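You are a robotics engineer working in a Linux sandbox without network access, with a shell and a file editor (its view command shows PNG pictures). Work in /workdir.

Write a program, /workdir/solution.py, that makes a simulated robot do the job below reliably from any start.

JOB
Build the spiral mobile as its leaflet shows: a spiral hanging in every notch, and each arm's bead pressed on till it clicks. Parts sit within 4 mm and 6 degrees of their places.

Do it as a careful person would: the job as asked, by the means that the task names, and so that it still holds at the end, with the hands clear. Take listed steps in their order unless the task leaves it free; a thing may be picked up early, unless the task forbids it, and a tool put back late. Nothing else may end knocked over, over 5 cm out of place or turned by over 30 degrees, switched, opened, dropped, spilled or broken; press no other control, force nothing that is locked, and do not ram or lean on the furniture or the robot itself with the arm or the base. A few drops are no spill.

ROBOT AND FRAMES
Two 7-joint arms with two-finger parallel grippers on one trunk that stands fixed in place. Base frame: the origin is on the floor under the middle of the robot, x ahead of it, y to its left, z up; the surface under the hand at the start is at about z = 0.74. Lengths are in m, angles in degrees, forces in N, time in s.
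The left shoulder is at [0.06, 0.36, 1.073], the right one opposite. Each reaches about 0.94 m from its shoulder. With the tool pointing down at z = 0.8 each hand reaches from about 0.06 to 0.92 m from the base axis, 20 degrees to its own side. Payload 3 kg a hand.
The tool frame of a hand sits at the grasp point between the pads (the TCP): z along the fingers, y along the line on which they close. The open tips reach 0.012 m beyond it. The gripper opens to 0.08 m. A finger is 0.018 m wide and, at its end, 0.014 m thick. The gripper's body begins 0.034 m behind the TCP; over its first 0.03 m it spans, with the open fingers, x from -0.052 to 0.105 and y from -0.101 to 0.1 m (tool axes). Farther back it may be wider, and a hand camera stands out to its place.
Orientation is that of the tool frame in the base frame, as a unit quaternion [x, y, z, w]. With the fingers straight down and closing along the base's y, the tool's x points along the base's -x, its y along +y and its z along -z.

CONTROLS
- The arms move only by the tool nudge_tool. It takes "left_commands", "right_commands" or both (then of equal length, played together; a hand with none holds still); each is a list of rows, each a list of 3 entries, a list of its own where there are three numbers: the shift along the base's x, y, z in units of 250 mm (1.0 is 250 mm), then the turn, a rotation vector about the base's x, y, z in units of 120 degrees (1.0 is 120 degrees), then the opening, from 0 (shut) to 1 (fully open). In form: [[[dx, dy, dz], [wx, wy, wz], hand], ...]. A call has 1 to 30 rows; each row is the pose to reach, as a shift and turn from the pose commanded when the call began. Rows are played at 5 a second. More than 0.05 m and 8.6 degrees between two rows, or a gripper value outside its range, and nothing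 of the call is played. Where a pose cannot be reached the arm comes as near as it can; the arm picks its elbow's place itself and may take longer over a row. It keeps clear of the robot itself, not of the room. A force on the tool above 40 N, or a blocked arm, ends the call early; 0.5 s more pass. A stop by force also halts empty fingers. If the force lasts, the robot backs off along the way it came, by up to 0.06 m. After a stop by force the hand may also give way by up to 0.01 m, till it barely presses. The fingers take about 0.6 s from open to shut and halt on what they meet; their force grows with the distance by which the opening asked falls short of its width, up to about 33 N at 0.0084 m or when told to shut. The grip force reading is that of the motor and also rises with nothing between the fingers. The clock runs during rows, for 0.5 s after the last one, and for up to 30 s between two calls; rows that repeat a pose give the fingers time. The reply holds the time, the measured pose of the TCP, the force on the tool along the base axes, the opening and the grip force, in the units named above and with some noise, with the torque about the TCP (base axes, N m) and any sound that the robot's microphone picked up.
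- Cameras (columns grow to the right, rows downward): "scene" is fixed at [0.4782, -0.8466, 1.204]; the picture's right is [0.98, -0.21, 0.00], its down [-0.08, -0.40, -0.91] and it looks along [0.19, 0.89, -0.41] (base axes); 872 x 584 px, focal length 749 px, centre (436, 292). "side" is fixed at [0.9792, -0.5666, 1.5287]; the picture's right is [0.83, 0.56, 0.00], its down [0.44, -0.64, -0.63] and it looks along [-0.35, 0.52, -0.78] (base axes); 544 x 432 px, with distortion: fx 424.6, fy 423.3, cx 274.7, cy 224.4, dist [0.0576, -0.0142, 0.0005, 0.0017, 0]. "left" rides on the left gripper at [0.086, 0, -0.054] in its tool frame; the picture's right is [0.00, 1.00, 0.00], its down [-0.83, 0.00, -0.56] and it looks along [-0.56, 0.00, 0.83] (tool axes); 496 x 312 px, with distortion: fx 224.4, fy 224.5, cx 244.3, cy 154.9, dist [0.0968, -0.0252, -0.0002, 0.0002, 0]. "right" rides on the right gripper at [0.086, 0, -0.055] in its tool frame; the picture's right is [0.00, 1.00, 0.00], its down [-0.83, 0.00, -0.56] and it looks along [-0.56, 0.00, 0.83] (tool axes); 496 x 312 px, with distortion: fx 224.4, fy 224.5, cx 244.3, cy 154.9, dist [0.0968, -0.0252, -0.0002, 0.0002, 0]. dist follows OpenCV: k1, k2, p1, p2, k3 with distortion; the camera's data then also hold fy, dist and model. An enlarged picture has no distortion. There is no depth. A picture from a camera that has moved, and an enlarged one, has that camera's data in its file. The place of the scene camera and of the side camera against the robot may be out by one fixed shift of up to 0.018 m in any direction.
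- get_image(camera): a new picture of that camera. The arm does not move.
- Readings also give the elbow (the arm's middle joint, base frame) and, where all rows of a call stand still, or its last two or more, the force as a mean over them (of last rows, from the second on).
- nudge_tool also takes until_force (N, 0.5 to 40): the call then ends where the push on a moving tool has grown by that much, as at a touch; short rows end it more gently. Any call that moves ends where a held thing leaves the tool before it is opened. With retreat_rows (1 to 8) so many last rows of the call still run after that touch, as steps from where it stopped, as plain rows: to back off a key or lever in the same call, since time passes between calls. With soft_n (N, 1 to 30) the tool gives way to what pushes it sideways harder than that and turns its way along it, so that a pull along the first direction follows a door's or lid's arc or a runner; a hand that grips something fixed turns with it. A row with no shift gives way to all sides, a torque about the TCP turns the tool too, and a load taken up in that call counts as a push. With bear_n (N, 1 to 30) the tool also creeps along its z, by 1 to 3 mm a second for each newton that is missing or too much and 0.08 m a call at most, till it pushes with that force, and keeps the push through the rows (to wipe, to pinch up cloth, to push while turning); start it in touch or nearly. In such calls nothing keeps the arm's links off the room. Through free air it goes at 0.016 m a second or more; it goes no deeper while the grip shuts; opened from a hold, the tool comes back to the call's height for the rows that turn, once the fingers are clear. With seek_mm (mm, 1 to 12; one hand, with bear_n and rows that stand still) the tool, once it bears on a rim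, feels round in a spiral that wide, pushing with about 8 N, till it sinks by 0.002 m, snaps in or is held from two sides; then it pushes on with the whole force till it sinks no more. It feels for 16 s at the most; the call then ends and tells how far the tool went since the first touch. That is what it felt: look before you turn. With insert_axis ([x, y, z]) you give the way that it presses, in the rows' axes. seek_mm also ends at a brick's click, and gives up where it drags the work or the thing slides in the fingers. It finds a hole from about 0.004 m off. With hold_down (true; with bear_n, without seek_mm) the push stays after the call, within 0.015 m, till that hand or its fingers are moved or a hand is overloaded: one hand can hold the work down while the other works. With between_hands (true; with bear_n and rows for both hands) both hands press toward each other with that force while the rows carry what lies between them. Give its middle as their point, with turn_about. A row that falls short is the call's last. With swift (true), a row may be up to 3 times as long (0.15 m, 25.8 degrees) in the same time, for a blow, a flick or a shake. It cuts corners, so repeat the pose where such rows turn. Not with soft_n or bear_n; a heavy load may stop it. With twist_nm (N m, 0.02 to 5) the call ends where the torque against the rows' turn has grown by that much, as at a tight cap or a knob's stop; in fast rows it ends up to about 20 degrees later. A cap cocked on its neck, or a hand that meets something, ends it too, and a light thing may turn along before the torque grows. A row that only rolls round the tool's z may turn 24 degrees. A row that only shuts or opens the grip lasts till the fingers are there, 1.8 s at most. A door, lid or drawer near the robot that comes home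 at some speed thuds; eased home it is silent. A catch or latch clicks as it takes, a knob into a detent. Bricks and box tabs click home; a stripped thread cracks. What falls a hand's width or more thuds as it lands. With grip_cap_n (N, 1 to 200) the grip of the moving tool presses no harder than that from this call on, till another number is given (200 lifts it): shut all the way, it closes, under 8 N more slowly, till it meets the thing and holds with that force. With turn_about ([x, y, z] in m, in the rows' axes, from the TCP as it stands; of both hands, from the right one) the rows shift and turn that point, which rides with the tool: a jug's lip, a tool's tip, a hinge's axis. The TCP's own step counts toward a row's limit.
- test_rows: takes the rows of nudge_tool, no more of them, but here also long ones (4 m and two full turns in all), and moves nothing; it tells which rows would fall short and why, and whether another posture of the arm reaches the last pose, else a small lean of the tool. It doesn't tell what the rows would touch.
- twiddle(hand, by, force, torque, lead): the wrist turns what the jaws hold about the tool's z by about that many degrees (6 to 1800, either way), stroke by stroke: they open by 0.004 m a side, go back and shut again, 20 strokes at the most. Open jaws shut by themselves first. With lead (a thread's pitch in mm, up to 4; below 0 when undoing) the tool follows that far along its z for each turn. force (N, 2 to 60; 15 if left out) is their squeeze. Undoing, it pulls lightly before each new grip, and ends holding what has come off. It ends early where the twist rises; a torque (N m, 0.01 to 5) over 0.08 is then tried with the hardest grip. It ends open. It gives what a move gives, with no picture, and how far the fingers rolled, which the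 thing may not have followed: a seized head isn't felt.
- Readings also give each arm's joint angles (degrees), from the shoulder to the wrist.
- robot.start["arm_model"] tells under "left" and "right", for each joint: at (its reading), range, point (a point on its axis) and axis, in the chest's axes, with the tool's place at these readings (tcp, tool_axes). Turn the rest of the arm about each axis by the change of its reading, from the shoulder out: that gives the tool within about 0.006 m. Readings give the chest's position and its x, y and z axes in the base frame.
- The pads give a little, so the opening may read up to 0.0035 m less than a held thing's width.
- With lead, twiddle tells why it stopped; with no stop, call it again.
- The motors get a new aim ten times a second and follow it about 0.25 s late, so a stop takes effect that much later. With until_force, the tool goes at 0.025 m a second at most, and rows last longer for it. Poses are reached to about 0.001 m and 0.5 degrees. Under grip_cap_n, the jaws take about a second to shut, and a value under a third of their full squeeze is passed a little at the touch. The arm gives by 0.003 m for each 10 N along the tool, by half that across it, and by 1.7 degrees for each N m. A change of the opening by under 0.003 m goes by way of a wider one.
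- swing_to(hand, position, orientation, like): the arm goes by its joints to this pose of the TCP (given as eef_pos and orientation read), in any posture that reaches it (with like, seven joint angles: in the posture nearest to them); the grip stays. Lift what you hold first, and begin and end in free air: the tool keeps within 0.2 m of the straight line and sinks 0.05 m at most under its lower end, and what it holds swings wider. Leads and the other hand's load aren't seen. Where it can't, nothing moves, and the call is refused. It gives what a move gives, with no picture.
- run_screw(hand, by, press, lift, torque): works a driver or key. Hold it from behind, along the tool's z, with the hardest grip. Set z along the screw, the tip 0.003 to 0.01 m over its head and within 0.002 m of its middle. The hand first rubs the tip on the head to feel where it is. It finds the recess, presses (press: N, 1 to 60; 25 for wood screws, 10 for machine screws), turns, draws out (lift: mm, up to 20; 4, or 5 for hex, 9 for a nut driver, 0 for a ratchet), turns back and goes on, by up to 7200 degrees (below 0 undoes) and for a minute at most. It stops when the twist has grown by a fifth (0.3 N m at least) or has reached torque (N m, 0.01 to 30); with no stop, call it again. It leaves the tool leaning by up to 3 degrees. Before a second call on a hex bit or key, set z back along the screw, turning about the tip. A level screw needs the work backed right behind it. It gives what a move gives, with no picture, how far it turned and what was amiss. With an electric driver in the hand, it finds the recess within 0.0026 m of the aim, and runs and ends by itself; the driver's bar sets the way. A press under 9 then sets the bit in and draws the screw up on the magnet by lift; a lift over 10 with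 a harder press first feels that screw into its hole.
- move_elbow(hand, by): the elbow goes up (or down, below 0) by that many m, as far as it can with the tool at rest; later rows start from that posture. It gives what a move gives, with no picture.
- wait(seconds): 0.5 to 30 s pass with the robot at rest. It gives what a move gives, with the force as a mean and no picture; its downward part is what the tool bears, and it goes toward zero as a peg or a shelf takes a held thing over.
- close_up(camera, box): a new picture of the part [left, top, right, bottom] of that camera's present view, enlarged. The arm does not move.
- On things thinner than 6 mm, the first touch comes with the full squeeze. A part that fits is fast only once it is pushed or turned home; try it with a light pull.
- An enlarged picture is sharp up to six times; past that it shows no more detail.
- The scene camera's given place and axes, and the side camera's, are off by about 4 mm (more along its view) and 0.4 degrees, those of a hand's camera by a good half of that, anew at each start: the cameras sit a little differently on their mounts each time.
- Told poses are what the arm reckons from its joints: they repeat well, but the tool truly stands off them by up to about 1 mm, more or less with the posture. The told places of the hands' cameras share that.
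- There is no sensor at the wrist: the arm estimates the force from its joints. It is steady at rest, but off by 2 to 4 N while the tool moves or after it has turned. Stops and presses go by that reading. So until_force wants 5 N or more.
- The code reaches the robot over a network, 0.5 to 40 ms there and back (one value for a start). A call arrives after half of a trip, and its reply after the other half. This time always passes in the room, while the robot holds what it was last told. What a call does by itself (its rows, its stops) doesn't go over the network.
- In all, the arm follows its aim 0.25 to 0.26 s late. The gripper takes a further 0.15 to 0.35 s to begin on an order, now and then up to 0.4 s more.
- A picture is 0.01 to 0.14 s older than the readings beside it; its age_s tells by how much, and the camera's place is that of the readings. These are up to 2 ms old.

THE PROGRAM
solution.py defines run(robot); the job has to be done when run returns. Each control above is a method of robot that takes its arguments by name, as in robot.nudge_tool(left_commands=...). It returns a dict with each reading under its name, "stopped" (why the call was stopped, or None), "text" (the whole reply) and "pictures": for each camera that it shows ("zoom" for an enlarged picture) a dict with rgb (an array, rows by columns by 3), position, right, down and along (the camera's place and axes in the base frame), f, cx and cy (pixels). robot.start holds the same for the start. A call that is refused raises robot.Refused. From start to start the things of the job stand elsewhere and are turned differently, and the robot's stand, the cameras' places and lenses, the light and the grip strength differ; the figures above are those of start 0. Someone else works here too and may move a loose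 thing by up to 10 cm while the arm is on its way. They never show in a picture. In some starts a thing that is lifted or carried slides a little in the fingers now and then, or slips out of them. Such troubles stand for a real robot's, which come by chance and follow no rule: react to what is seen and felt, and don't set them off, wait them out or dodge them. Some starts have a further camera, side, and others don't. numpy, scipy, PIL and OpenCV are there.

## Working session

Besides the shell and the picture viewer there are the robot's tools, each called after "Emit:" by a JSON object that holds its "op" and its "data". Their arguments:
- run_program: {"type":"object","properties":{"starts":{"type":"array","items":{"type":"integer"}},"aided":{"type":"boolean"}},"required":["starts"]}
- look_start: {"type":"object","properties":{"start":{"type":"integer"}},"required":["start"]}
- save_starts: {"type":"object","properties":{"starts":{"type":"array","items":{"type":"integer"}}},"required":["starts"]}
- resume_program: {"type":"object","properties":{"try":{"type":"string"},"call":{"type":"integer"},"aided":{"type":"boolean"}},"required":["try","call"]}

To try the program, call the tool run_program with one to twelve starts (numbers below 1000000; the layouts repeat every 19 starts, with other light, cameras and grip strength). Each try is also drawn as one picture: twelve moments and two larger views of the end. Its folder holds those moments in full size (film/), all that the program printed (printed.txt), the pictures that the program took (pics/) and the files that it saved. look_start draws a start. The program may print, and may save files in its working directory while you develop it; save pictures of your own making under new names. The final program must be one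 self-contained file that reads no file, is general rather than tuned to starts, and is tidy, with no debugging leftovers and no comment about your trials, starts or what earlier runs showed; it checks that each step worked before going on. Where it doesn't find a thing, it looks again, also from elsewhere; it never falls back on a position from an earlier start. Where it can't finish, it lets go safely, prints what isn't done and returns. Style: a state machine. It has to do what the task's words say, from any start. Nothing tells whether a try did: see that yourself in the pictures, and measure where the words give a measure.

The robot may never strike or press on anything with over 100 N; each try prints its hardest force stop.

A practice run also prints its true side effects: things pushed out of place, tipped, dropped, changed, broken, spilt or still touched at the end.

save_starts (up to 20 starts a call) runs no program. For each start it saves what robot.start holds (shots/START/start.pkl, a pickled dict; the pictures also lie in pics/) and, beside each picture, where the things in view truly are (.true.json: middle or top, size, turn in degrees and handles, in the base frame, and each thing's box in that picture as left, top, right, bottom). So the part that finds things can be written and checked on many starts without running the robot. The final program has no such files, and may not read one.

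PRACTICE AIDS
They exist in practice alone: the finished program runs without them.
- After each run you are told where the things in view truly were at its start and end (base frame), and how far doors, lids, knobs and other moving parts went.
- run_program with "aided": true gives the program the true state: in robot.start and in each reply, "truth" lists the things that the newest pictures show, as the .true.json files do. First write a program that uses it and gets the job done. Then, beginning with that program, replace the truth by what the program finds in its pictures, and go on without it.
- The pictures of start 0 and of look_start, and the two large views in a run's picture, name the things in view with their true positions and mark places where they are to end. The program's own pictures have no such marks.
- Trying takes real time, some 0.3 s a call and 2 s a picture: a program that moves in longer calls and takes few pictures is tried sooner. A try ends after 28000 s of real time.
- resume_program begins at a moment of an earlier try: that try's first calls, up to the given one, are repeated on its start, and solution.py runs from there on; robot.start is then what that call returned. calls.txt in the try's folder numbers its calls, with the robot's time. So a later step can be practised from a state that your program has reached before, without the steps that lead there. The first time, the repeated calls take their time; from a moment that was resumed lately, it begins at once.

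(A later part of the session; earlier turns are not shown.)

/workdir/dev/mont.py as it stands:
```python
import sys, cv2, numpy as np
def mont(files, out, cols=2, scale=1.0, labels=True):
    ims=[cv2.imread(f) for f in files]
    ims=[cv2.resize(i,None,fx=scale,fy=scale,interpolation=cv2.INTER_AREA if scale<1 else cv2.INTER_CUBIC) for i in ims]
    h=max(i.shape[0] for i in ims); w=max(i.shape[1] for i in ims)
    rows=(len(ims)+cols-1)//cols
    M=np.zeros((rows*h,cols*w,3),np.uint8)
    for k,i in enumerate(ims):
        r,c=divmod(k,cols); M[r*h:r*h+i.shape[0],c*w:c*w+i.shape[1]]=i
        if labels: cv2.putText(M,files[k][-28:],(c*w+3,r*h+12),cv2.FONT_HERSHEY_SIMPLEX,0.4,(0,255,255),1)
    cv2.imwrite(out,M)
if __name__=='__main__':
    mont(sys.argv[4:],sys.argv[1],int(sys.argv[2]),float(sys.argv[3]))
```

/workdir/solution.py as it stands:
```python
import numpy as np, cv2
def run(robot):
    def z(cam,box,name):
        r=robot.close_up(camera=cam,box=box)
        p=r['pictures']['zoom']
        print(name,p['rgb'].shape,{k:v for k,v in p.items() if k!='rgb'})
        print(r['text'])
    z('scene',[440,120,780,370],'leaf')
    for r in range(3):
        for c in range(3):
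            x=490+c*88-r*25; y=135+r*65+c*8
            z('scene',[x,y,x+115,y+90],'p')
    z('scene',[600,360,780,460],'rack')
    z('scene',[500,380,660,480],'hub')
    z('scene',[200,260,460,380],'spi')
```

Emit:
{"op": "run_program", "data": {"starts": [2], "aided": true}}

```text
start 2: the program ran to its end; ended at 0 s after 13 calls; force stops 0; side effects: none; picture: runs/002_start2/film.png
truly, at the start (base frame, m): mobile foot middle [0.773, 0.038, 0.755], turned 114.0 degrees; mobile post middle [0.781, -0.113, 0.749], turned -106.0 degrees; mobile hub middle [0.646, -0.215, 0.762], turned 100.0 degrees; mobile arm middle [0.83, -0.209, 0.76], turned -109.0 degrees; mobile spiral middle [0.631, 0.181, 0.754], turned -87.0 degrees; mobile spiral middle [0.788, 0.289, 0.754], turned -91.0 degrees; mobile arm middle [0.819, -0.244, 0.76], turned -109.0 degrees; mobile spiral middle [0.799, 0.236, 0.754], turned -90.0 degrees; mobile spiral middle [0.617, 0.242, 0.754], turned -94.0 degrees; mobile arm middle [0.807, -0.278, 0.76], turned -109.0 degrees; mobile spiral middle [0.611, 0.304, 0.754], turned -95.0 degrees; mobile spiral middle [0.812, 0.177, 0.754], turned -92.0 degrees; mobile arm middle [0.796, -0.312, 0.76], turned -109.0 degrees; mobile spiral middle [0.881, 0.374, 0.754], turned -115.0 degrees; mobile spiral middle [0.651, 0.382, 0.754], turned -92.0 degrees; end bead middle [0.584, -0.109, 0.749], turned -99.0 degrees
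truly, at the end (base frame, m): mobile foot middle [0.773, 0.038, 0.755], turned 114.0 degrees; mobile post middle [0.781, -0.113, 0.749], turned -106.0 degrees; mobile hub middle [0.646, -0.215, 0.762], turned 100.0 degrees; mobile arm middle [0.83, -0.209, 0.76], turned -109.0 degrees; mobile spiral middle [0.631, 0.181, 0.754], turned -87.0 degrees; mobile spiral middle [0.788, 0.289, 0.754], turned -91.0 degrees; mobile arm middle [0.819, -0.244, 0.76], turned -109.0 degrees; mobile spiral middle [0.799, 0.236, 0.754], turned -90.0 degrees; mobile spiral middle [0.617, 0.242, 0.754], turned -94.0 degrees; mobile arm middle [0.807, -0.278, 0.76], turned -109.0 degrees; mobile spiral middle [0.611, 0.304, 0.754], turned -95.0 degrees; mobile spiral middle [0.812, 0.177, 0.754], turned -92.0 degrees; mobile arm middle [0.796, -0.312, 0.76], turned -109.0 degrees; mobile spiral middle [0.881, 0.374, 0.754], turned -115.0 degrees; mobile spiral middle [0.651, 0.382, 0.754], turned -92.0 degrees; end bead middle [0.584, -0.109, 0.749], turned -99.0 degrees
: -125.3, 'cy': 597.0, 'age_s': 0.093}
6.49 times; it has an f, cx and cy of its own
p (584, 872, 3) {'position': array([ 0.0892, -0.6313,  1.0805]), 'right': array([ 0.7124, -0.7018,  0.    ]), 'down': array([-0.1775, -0.1802, -0.9675]), 'along': array([ 0.679 ,  0.6892, -0.253 ]), 'f': 5205.8, 'cx': -696.3, 'cy': 545.1, 'age_s': 0.113}
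6.49 times; it has an f, cx and cy of its own
p (584, 872, 3) {'position': array([ 0.0892, -0.6313,  1.0805]), 'right': array([ 0.7124, -0.7018,  0.    ]), 'down': array([-0.1775, -0.1802, -0.9675]), 'along': array([ 0.679 ,  0.6892, -0.253 ]), 'f': 5205.8, 'cx': -1267.3, 'cy': 493.2, 'age_s': 0.086}
6.49 times; it has an f, cx and cy of its own
p (584, 872, 3) {'position': array([ 0.0892, -0.6313,  1.0805]), 'right': array([ 0.7124, -0.7018,  0.    ]), 'down': array([-0.1775, -0.1802, -0.9675]), 'along': array([ 0.679 ,  0.6892, -0.253 ]), 'f': 5205.8, 'cx': 36.9, 'cy': 175.2, 'age_s': 0.106}
6.49 times; it has an f, cx and cy of its own
p (584, 872, 3) {'position': array([ 0.0892, -0.6313,  1.0805]), 'right': array([ 0.7124, -0.7018,  0.    ]), 'down': array([-0.1775, -0.1802, -0.9675]), 'along': array([ 0.679 ,  0.6892, -0.253 ]), 'f': 5205.8, 'cx': -534.1, 'cy': 123.3, 'age_s': 0.069}
6.49 times; it has an f, cx and cy of its own
p (584, 872, 3) {'position': array([ 0.0892, -0.6313,  1.0805]), 'right': array([ 0.7124, -0.7018,  0.    ]), 'down': array([-0.1775, -0.1802, -0.9675]), 'along': array([ 0.679 ,  0.6892, -0.253 ]), 'f': 5205.8, 'cx': -1105.1, 'cy': 71.4, 'age_s': 0.099}
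6.49 times; it has an f, cx and cy of its own
rack (584, 872, 3) {'position': array([ 0.0892, -0.6313,  1.0805]), 'right': array([ 0.7124, -0.7018,  0.    ]), 'down': array([-0.1775, -0.1802, -0.9675]), 'along': array([ 0.679 ,  0.6892, -0.253 ]), 'f': 3886.5, 'cx': -794.5, 'cy': -279.6, 'age_s': 0.119}
4.84 times; it has an f, cx and cy of its own
hub (584, 872, 3) {'position': array([ 0.0892, -0.6313,  1.0805]), 'right': array([ 0.7124, -0.7018,  0.    ]), 'down': array([-0.1775, -0.1802, -0.9675]), 'along': array([ 0.679 ,  0.6892, -0.253 ]), 'f': 4372.3, 'cx': -348.8, 'cy': -460.1, 'age_s': 0.092}
5.45 times; it has an f, cx and cy of its own
spi (584, 872, 3) {'position': array([ 0.0892, -0.6313,  1.0805]), 'right': array([ 0.7124, -0.7018,  0.    ]), 'down': array([-0.1775, -0.1802, -0.9675]), 'along': array([ 0.679 ,  0.6892, -0.253 ]), 'f': 2690.7, 'cx': 791.5, 'cy': 198.1, 'age_s': 0.112}
3.35 times; it has an f, cx and cy of its own
```

```bash
cd /workdir; ls runs/002_start2 runs/002_start2/pics; cat runs/002_start2/calls.txt; python3 dev/mont.py /tmp/m.png 3 0.75 runs/002_start2/pics/00[2-9]_zoom.png runs/002_start2/pics/010_zoom.png
```

```text
runs/002_start2:
calls.txt
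film
film.png
pics
printed.txt
solution.py

runs/002_start2/pics:
000_left.json
000_left.png
000_right.json
000_right.png
000_scene.json
000_scene.png
000_side.json
000_side.png
001_zoom.json
001_zoom.png
002_zoom.json
002_zoom.png
003_zoom.json
003_zoom.png
004_zoom.json
004_zoom.png
005_zoom.json
005_zoom.png
006_zoom.json
006_zoom.png
007_zoom.json
007_zoom.png
008_zoom.json
008_zoom.png
009_zoom.json
009_zoom.png
010_zoom.json
010_zoom.png
011_zoom.json
011_zoom.png
012_zoom.json
012_zoom.png
013_zoom.json
013_zoom.png
1 0.0 s close_up
2 0.1 s close_up
3 0.1 s close_up
4 0.1 s close_up
5 0.1 s close_up
6 0.2 s close_up
7 0.2 s close_up
8 0.2 s close_up
9 0.3 s close_up
10 0.3 s close_up
11 0.3 s close_up
12 0.3 s close_up
13 0.4 s close_up
```

View /tmp/m.png

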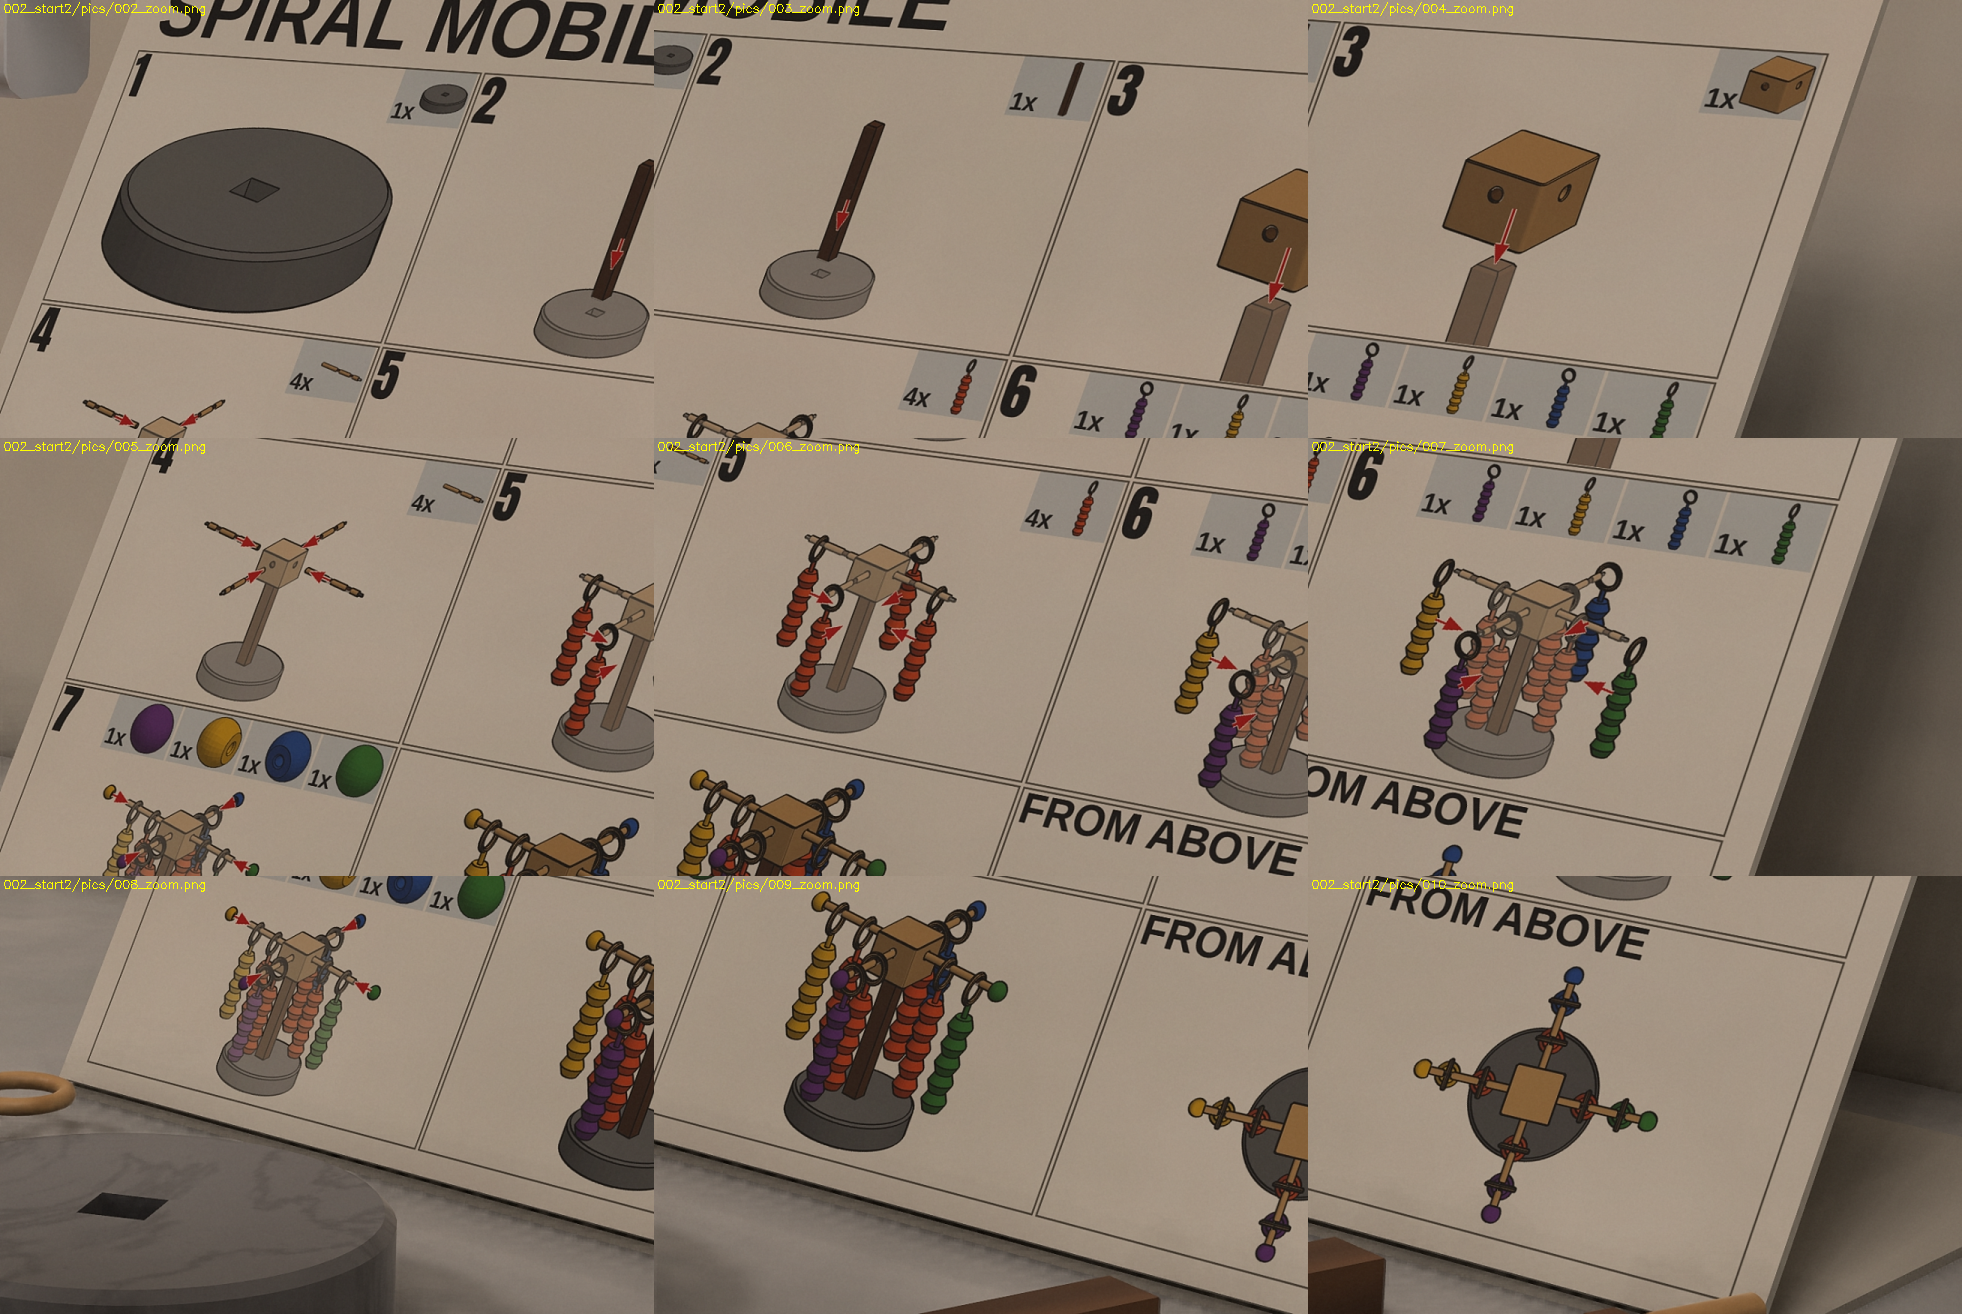

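```bash
cd /workdir; python3 dev/mont.py /tmp/m.png 2 1 runs/002_start2/pics/01[1-3]_zoom.png runs/002_start2/pics/001_zoom.png
```

```text
(no output)
```

View /tmp/m.png

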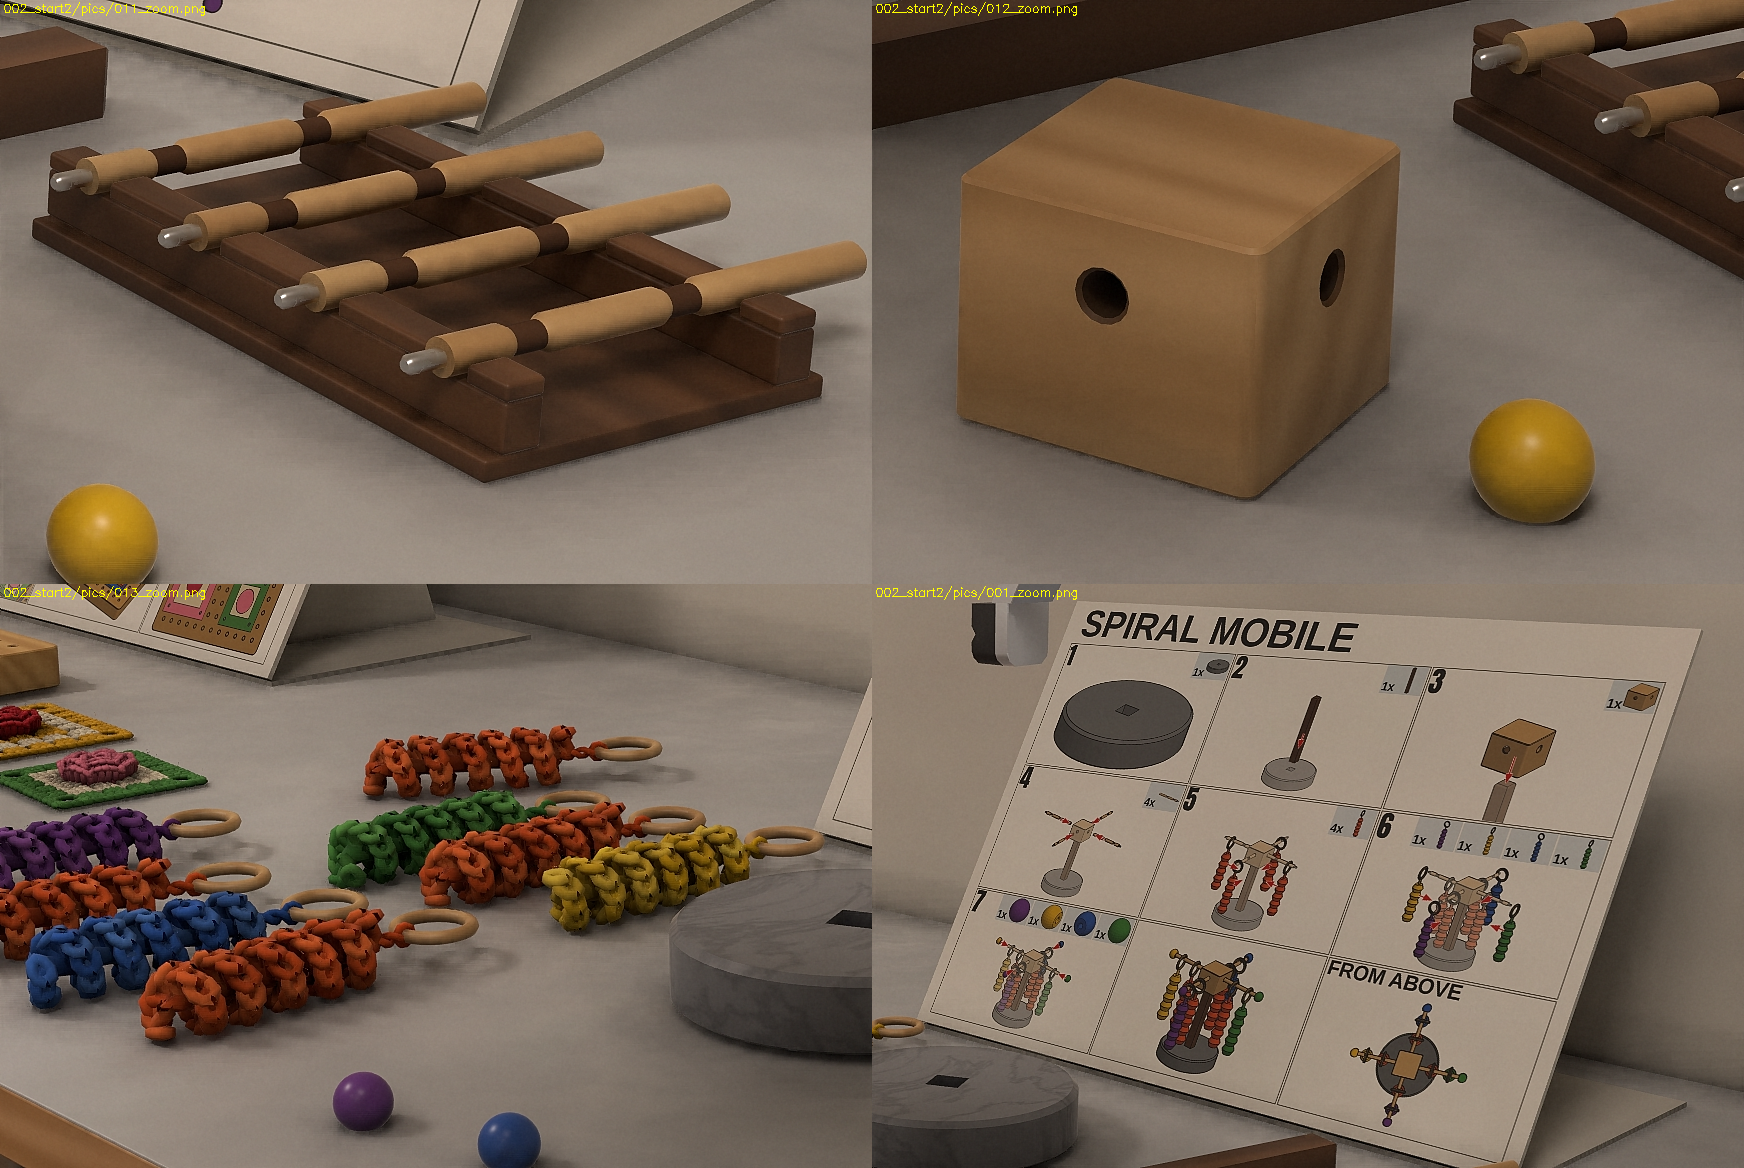

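View /workdir/runs/002_start2/film.png

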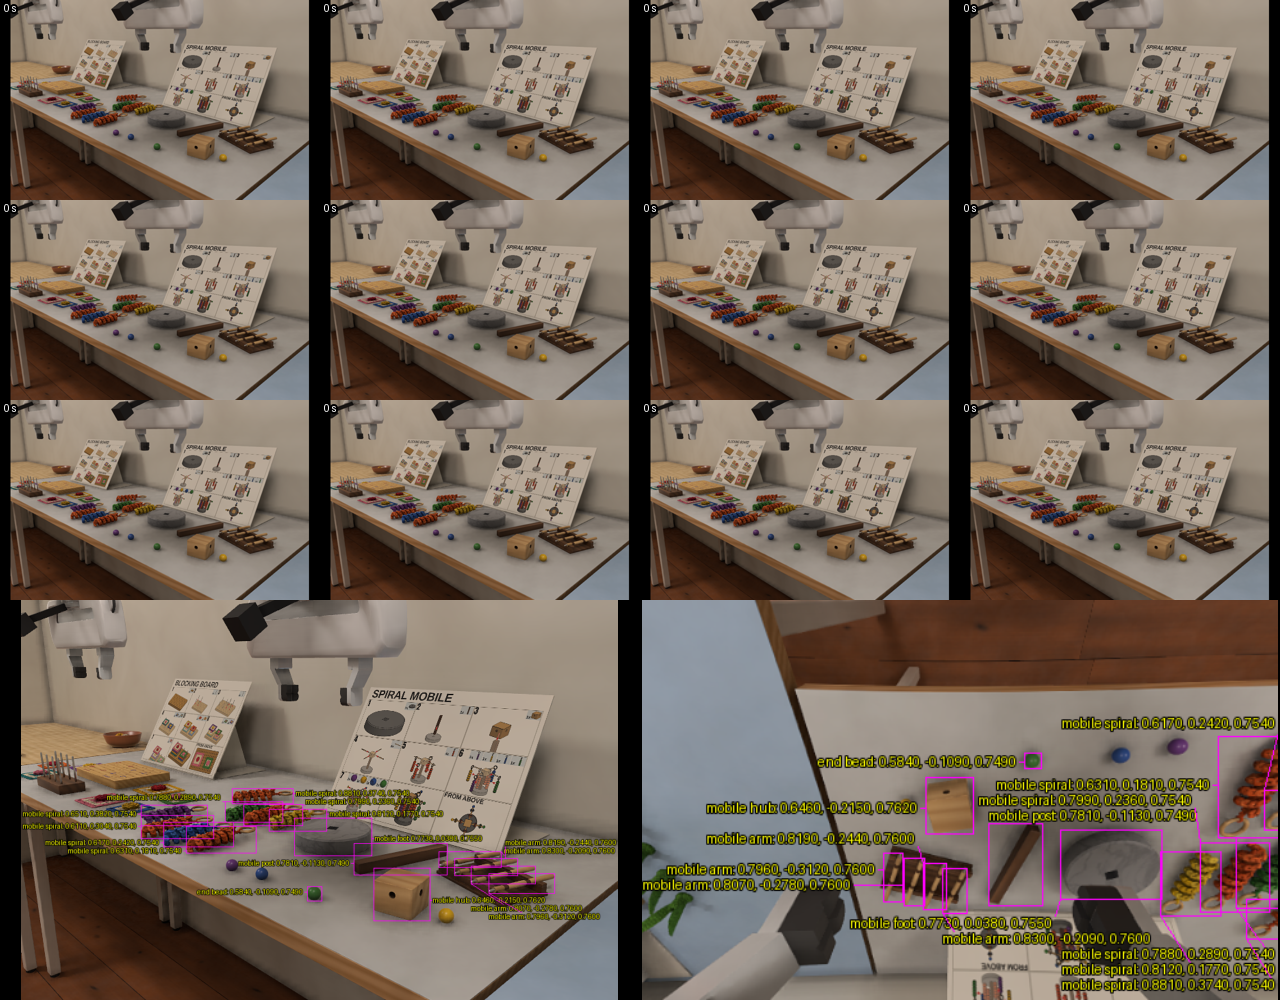

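```bash
cd /workdir; cat > dev/base.py <<'E'
import numpy as np, cv2, time, pickle
from scipy.spatial.transform import Rotation as Rot
np.set_printoptions(precision=4, suppress=True, linewidth=200)
X,Y,Z=np.eye(3)
def rot(axis,deg): return Rot.from_rotvec(np.radians(deg)*np.asarray(axis,float)/np.linalg.norm(axis)).as_matrix()
DOWN=np.diag([-1.,1,-1])
FLIP=np.diag([1.,-1,-1])
def ori(az,tilt,flip=False):
    "tool leaning by tilt from straight down toward azimuth az"
    return rot(Z,az)@rot(Y,-tilt)@(FLIP if flip else DOWN)
class B:
    def __init__(s,robot):
        s.r=robot; s.last=robot.start; s.open={h:robot.start[h+'_opening']/0.08 for h in('left','right')}; s.n=0; s.truth=[]
        s.open={h:min(1,max(0,v)) for h,v in s.open.items()}
        for h in s.open:
            if robot.start[h+'_grip_force']>5: s.open[h]=0
    def call(s,name,**k):
        r=getattr(s.r,name)(**k); s.n+=1
        if 'left_eef_pos' in r: s.last=r
        if 'truth' in r: s.truth=r['truth']
        return r
    def pos(s,h): return np.array(s.last[h+'_eef_pos'])
    def R(s,h): return Rot.from_quat(s.last[h+'_orientation']).as_matrix()
    def show(s,h,tag=''):
        r=s.last
        extra=[l for l in r['text'].split('\n') if not l.startswith(('left_','right_','time','chest'))]
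        print(f"[{s.n}] {tag} t={r['time']} {h} p={r[h+'_eef_pos']} F={r[h+'_force']} M={r[h+'_moment']} o={r[h+'_opening']} g={r[h+'_grip_force']} q={r[h+'_joint angles']} {r['stopped']} {extra}")
    def move(s,h,p=None,R=None,o=None,step=0.04,astep=8,via=None,hold=0,**k):
        p0,R0=s.pos(h),s.R(h)
        p=p0 if p is None else np.array(p,float); R=R0 if R is None else R
        if o is not None: s.open[h]=o/0.08
        w=Rot.from_matrix(R@R0.T).as_rotvec()
        n=max(1,int(np.ceil(max(np.linalg.norm(p-p0)/step,np.degrees(np.linalg.norm(w))/astep))))
        done=0
        while done<n:
            m=min(30-hold,n-done)
            rows=[[list((p-p0)*(i+1)/n/0.25),list(np.degrees(w)*(i+1)/n/120),s.open[h]] for i in range(m)]
            if done+m==n: rows+= [rows[-1]]*hold
            r=s.call('nudge_tool',**{h+'_commands':rows},**k)
            done+=m
            if r['stopped']: break
        return r
    def grip(s,h,o,**k):
        s.open[h]=o/0.08
        return s.call('nudge_tool',**{h+'_commands':[[[0,0,0],[0,0,0],s.open[h]]]*3},**k)
    def pic(s,cam,name=None):
        return s.call('get_image',camera=cam)['pictures'][cam]
    def zoom(s,cam,box): return s.call('close_up',camera=cam,box=[float(b) for b in box])['pictures']['zoom']
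    def camera(s,cam):
        c=dict(s.r.start['pictures'][cam])
        if cam in('left','right'):
            st=s.r.start; R0=Rot.from_quat(st[cam+'_orientation']).as_matrix(); p0=np.array(st[cam+'_eef_pos'])
            D=s.R(cam)@R0.T
            c['position']=s.pos(cam)+D@(c['position']-p0)
            for k in('right','down','along'): c[k]=D@c[k]
        return c
    def zoom_at(s,cam,P,k=6):
        c=s.camera(cam); d=np.array(P)-c['position']; H,W=c['rgb'].shape[:2]
        u=c['cx']+c['f']*d@c['right']/(d@c['along']); v=c['cy']+c['f']*d@c['down']/(d@c['along'])
        w,h=W/k/2,H/k/2
        u=np.clip(u,w,W-w); v=np.clip(v,h,H-h)
        return s.zoom(cam,[u-w,v-h,u+w,v+h])
    def thing(s,name):
        return [t for t in s.truth if t['name']==name]
E
cat > dev/e1.py <<'E'
def run(robot):
    b=B(robot)
    for h,sg in(('left',1),('right',-1)):
        b.move(h,[0.55,sg*0.27,1.08],ori(0,-20)); b.show(h)
    b.pic('left'); b.pic('right')
    b.move('right',[0.45,-0.35,1.08]); b.move('left',[0.58,0.05,1.08]); b.show('left')
    b.pic('left')
    b.move('left',[0.62,0.05,1.08],ori(0,10)); b.show('left')
    p=b.pic('left')
    b.zoom('left',[124,10,372,166])
    r=robot.test_rows(left_commands=[[[1.6,0,0],[0,0,0],1]])
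    print(r)
E
cat > dev/mk.sh <<'E'
#!/bin/bash
cd /workdir; cat "$@" > solution.py; python3 -m py_compile solution.py
E
chmod +x dev/mk.sh; dev/mk.sh dev/base.py dev/e1.py
```

```text
(no output)
```

Emit:
{"op": "run_program", "data": {"starts": [0], "aided": true}}

```text
start 0: the program ran to its end; ended at 7 s after 11 calls; force stops 0; side effects: none; picture: runs/003_start0/film.png
truly, at the start (base frame, m): mobile foot middle [0.821, -0.031, 0.755], turned -84.0 degrees; mobile post middle [0.764, -0.199, 0.749], turned -109.0 degrees; mobile hub middle [0.602, -0.145, 0.762], turned 63.0 degrees; mobile arm middle [0.752, -0.279, 0.76], turned -86.0 degrees; mobile spiral middle [0.608, 0.113, 0.754], turned -97.0 degrees; mobile spiral middle [0.786, 0.248, 0.754], turned -92.0 degrees; mobile arm middle [0.754, -0.315, 0.76], turned -86.0 degrees; mobile spiral middle [0.789, 0.178, 0.754], turned -89.0 degrees; mobile spiral middle [0.597, 0.183, 0.754], turned -89.0 degrees; mobile arm middle [0.756, -0.351, 0.76], turned -86.0 degrees; mobile spiral middle [0.607, 0.254, 0.754], turned -87.0 degrees; mobile spiral middle [0.821, 0.099, 0.754], turned -85.0 degrees; mobile arm middle [0.758, -0.387, 0.76], turned -86.0 degrees; mobile spiral middle [0.807, 0.342, 0.754], turned -104.0 degrees; mobile spiral middle [0.615, 0.34, 0.754], turned -97.0 degrees; end bead middle [0.61, 0.002, 0.749], turned -48.0 degrees
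truly, at the end (base frame, m): mobile foot middle [0.821, -0.031, 0.755], turned -84.0 degrees; mobile post middle [0.764, -0.199, 0.749], turned -109.0 degrees; mobile hub middle [0.602, -0.145, 0.762], turned 63.0 degrees; mobile arm middle [0.752, -0.279, 0.76], turned -86.0 degrees; mobile spiral middle [0.608, 0.113, 0.754], turned -97.0 degrees; mobile spiral middle [0.786, 0.248, 0.754], turned -92.0 degrees; mobile arm middle [0.754, -0.315, 0.76], turned -86.0 degrees; mobile spiral middle [0.789, 0.178, 0.754], turned -89.0 degrees; mobile spiral middle [0.597, 0.183, 0.754], turned -89.0 degrees; mobile arm middle [0.756, -0.351, 0.76], turned -86.0 degrees; mobile spiral middle [0.607, 0.254, 0.754], turned -87.0 degrees; mobile spiral middle [0.821, 0.099, 0.754], turned -85.0 degrees; mobile arm middle [0.758, -0.387, 0.76], turned -86.0 degrees; mobile spiral middle [0.807, 0.342, 0.754], turned -104.0 degrees; mobile spiral middle [0.615, 0.34, 0.754], turned -97.0 degrees; end bead middle [0.61, 0.002, 0.749], turned -48.0 degrees
om here)', 'left hand would fall short': 'row 1 (row 1: the arm is stretched; short by 0.209 m and 0.0 degrees; no clear posture reaches the last pose from here)', 'truth': [{'name': 'mobile foot', 'centre': [0.821, -0.031, 0.755], 'size': [0.14, 0.14, 0.03], 'yaw': -84.0, 'tilt': 0, 'foot_top_z': [0.74, 0.77]}, {'name': 'mobile post', 'centre': [0.764, -0.199, 0.749], 'size': [0.018, 0.018, 0.178], 'yaw': -109.0, 'tilt': 90, 'foot_top_z': [0.74, 0.758]}, {'name': 'mobile hub', 'centre': [0.602, -0.145, 0.762], 'size': [0.056, 0.056, 0.044], 'yaw': 63.0, 'tilt': 0, 'foot_top_z': [0.74, 0.784]}, {'name': 'mobile arm', 'centre': [0.752, -0.279, 0.76], 'size': [0.008, 0.008, 0.121], 'yaw': -86.0, 'tilt': 90, 'foot_top_z': [0.755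, 0.765]}, {'name': 'mobile spiral', 'centre': [0.608, 0.113, 0.754], 'size': [0.035, 0.028, 0.148], 'yaw': -97.0, 'tilt': 90, 'foot_top_z': [0.74, 0.767]}, {'name': 'mobile spiral', 'centre': [0.786, 0.248, 0.754], 'size': [0.035, 0.028, 0.148], 'yaw': -92.0, 'tilt': 90, 'foot_top_z': [0.74, 0.767]}, {'name': 'mobile arm', 'centre': [0.754, -0.315, 0.76], 'size': [0.008, 0.008, 0.121], 'yaw': -86.0, 'tilt': 90, 'foot_top_z': [0.755, 0.765]}, {'name': 'mobile spiral', 'centre': [0.789, 0.178, 0.754], 'size': [0.035, 0.028, 0.148], 'yaw': -89.0, 'tilt': 90, 'foot_top_z': [0.74, 0.767]}, {'name': 'mobile spiral', 'centre': [0.597, 0.183, 0.754], 'size': [0.035, 0.028, 0.148], 'yaw': -89.0, 'tilt': 90, 'foot_top_z': [0.74, 0.767]}, {'name': 'mobile arm', 'centre': [0.756, -0.351, 0.76], 'size': [0.008, 0.008, 0.121], 'yaw': -86.0, 'tilt': 90, 'foot_top_z': [0.755, 0.765]}, {'name': 'mobile spiral', 'centre': [0.607, 0.254, 0.754], 'size': [0.035, 0.028, 0.148], 'yaw': -87.0, 'tilt': 90, 'foot_top_z': [0.74, 0.767]}, {'name': 'mobile spiral', 'centre': [0.821, 0.099, 0.754], 'size': [0.035, 0.028, 0.148], 'yaw': -85.0, 'tilt': 90, 'foot_top_z': [0.74, 0.767]}, {'name': 'mobile arm', 'centre': [0.758, -0.387, 0.76], 'size': [0.008, 0.008, 0.121], 'yaw': -86.0, 'tilt': 90, 'foot_top_z': [0.755, 0.765]}, {'name': 'mobile spiral', 'centre': [0.807, 0.342, 0.754], 'size': [0.035, 0.028, 0.148], 'yaw': -104.0, 'tilt': 90, 'foot_top_z': [0.74, 0.767]}, {'name': 'mobile spiral', 'centre': [0.615, 0.34, 0.754], 'size': [0.035, 0.028, 0.148], 'yaw': -97.0, 'tilt': 90, 'foot_top_z': [0.74, 0.767]}, {'name': 'end bead', 'centre': [0.61, 0.002, 0.749], 'size': [0.02, 0.02, 0.017], 'yaw': -48.0, 'tilt': 0, 'foot_top_z': [0.74, 0.757]}], 'pictures': {}}
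```

```bash
cd /workdir; cut -c1-400 runs/003_start0/printed.txt; ls runs/003_start0/pics; python3 dev/mont.py /tmp/m.png 3 1.2 runs/003_start0/pics/00[1-5]*.png
```

```text
[1]  t=1.6 left p=[0.5496, 0.2693, 1.0805] F=[0.8, 1.1, 0.9] M=[-0.1, 0.18, -0.16] o=0.08 g=0.1 q=[6.3, 3.0, 2.9, 110.8, 3.0, 85.6, 8.5] None ["left joints allow a turn about the tool's z of: [210.0, -110.0]"]
[2]  t=2.7 right p=[0.5499, -0.2697, 1.0804] F=[1.0, -0.5, -2.0] M=[0.09, 0.13, -0.14] o=0.08 g=0.1 q=[5.9, 3.0, 3.5, 110.8, 2.8, 85.6, 8.8] None ["right joints allow a turn about the tool's z of: [110.0, -210.0]"]
[6]  t=5.7 left p=[0.5802, 0.0502, 1.0802] F=[1.3, 1.7, -0.2] M=[-0.06, 0.25, 0.02] o=0.08 g=0.0 q=[18.4, 21.9, 11.4, 85.8, 5.4, 90.4, 28.9] None ["left joints allow a turn about the tool's z of: [270.0, -90.0]"]
[8]  t=7.0 left p=[0.6193, 0.0499, 1.0797] F=[-2.7, 1.2, 0.4] M=[-0.19, -0.22, -0.09] o=0.08 g=0.0 q=[21.1, 11.1, 9.6, 105.4, -8.1, 55.3, 34.7] None ["left joints allow a turn about the tool's z of: [250.0, -80.0]"]
{'stopped': None, 'text': 'left hand would fall short: row 1 (row 1: the arm is stretched; short by 0.209 m and 0.0 degrees; no clear posture reaches the last pose from here)', 'left hand would fall short': 'row 1 (row 1: the arm is stretched; short by 0.209 m and 0.0 degrees; no clear posture reaches the last pose from here)', 'truth': [{'name': 'mobile foot', 'centre': [0.821, -0.031, 0.755], 's
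000_left.json
000_left.png
000_right.json
000_right.png
000_scene.json
000_scene.png
000_side.json
000_side.png
003_left.json
003_left.png
004_right.json
004_right.png
008_left.json
008_left.png
010_left.json
010_left.png
011_zoom.json
011_zoom.png
```

View /tmp/m.png

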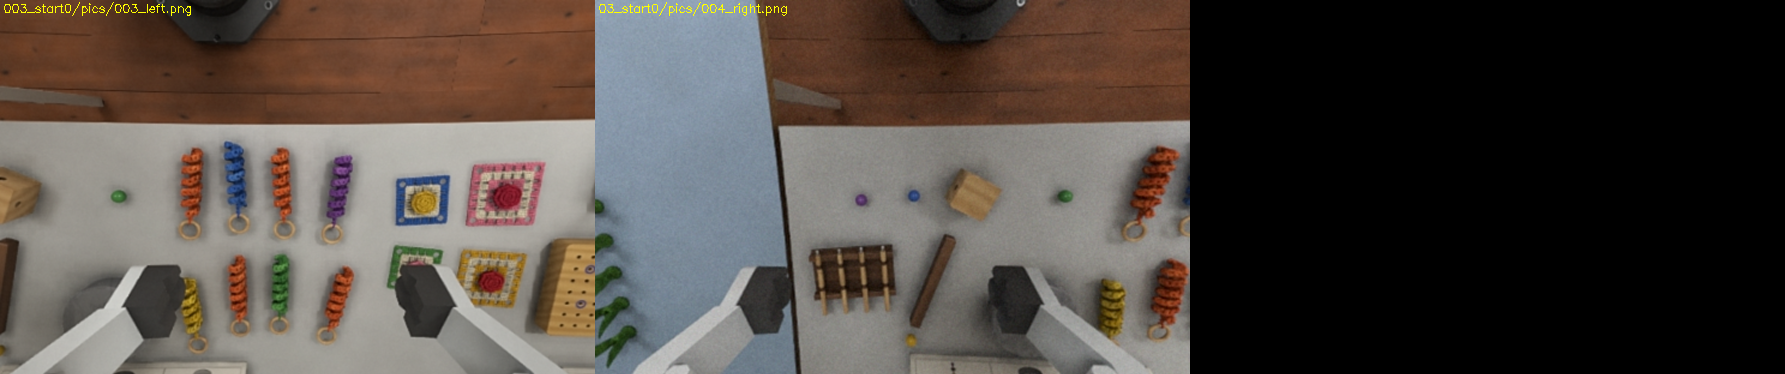

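```bash
cd /workdir; python3 - <<'E'
s=open('dev/base.py').read()
s=s.replace("        print(f\"[{s.n}]","        log(f\"[{s.n}]")
s=s.replace("class B:","def log(*a):\n    with open('log.txt','a') as f: print(*a,file=f)\nclass B:")
s=s.replace("extra=[l for l in r['text'].split('\\n') if not l.startswith(('left_','right_','time','chest'))]","extra=[l for l in r['text'].split('\\n') if not l.startswith(('left_','right_','time','chest','left joints','right joints'))]")
open('dev/base.py','w').write(s)
E
cat > dev/e1.py <<'E'
def run(robot):
    b=B(robot)
    P=[]
    for h,sg in(('left',1),('right',-1)):
        b.move(h,[0.58,sg*0.33,1.10],ori(0,-15),o=0); b.show(h)
    P.append(b.pic('left')); P.append(b.pic('right'))
    b.move('right',[0.58,-0.05,1.10]);  P.append(b.pic('right'))
    b.move('right',[0.62,-0.12,1.08],ori(0,20)); P.append(b.pic('right'))
    f=b.thing('mobile foot')[0]['centre']
    P.append(b.zoom_at('right',[f[0]+0.2,f[1],0.83],2))
    pickle.dump(P,open('P.pkl','wb'))
E
dev/mk.sh dev/base.py dev/e1.py
```

```text
(no output)
```

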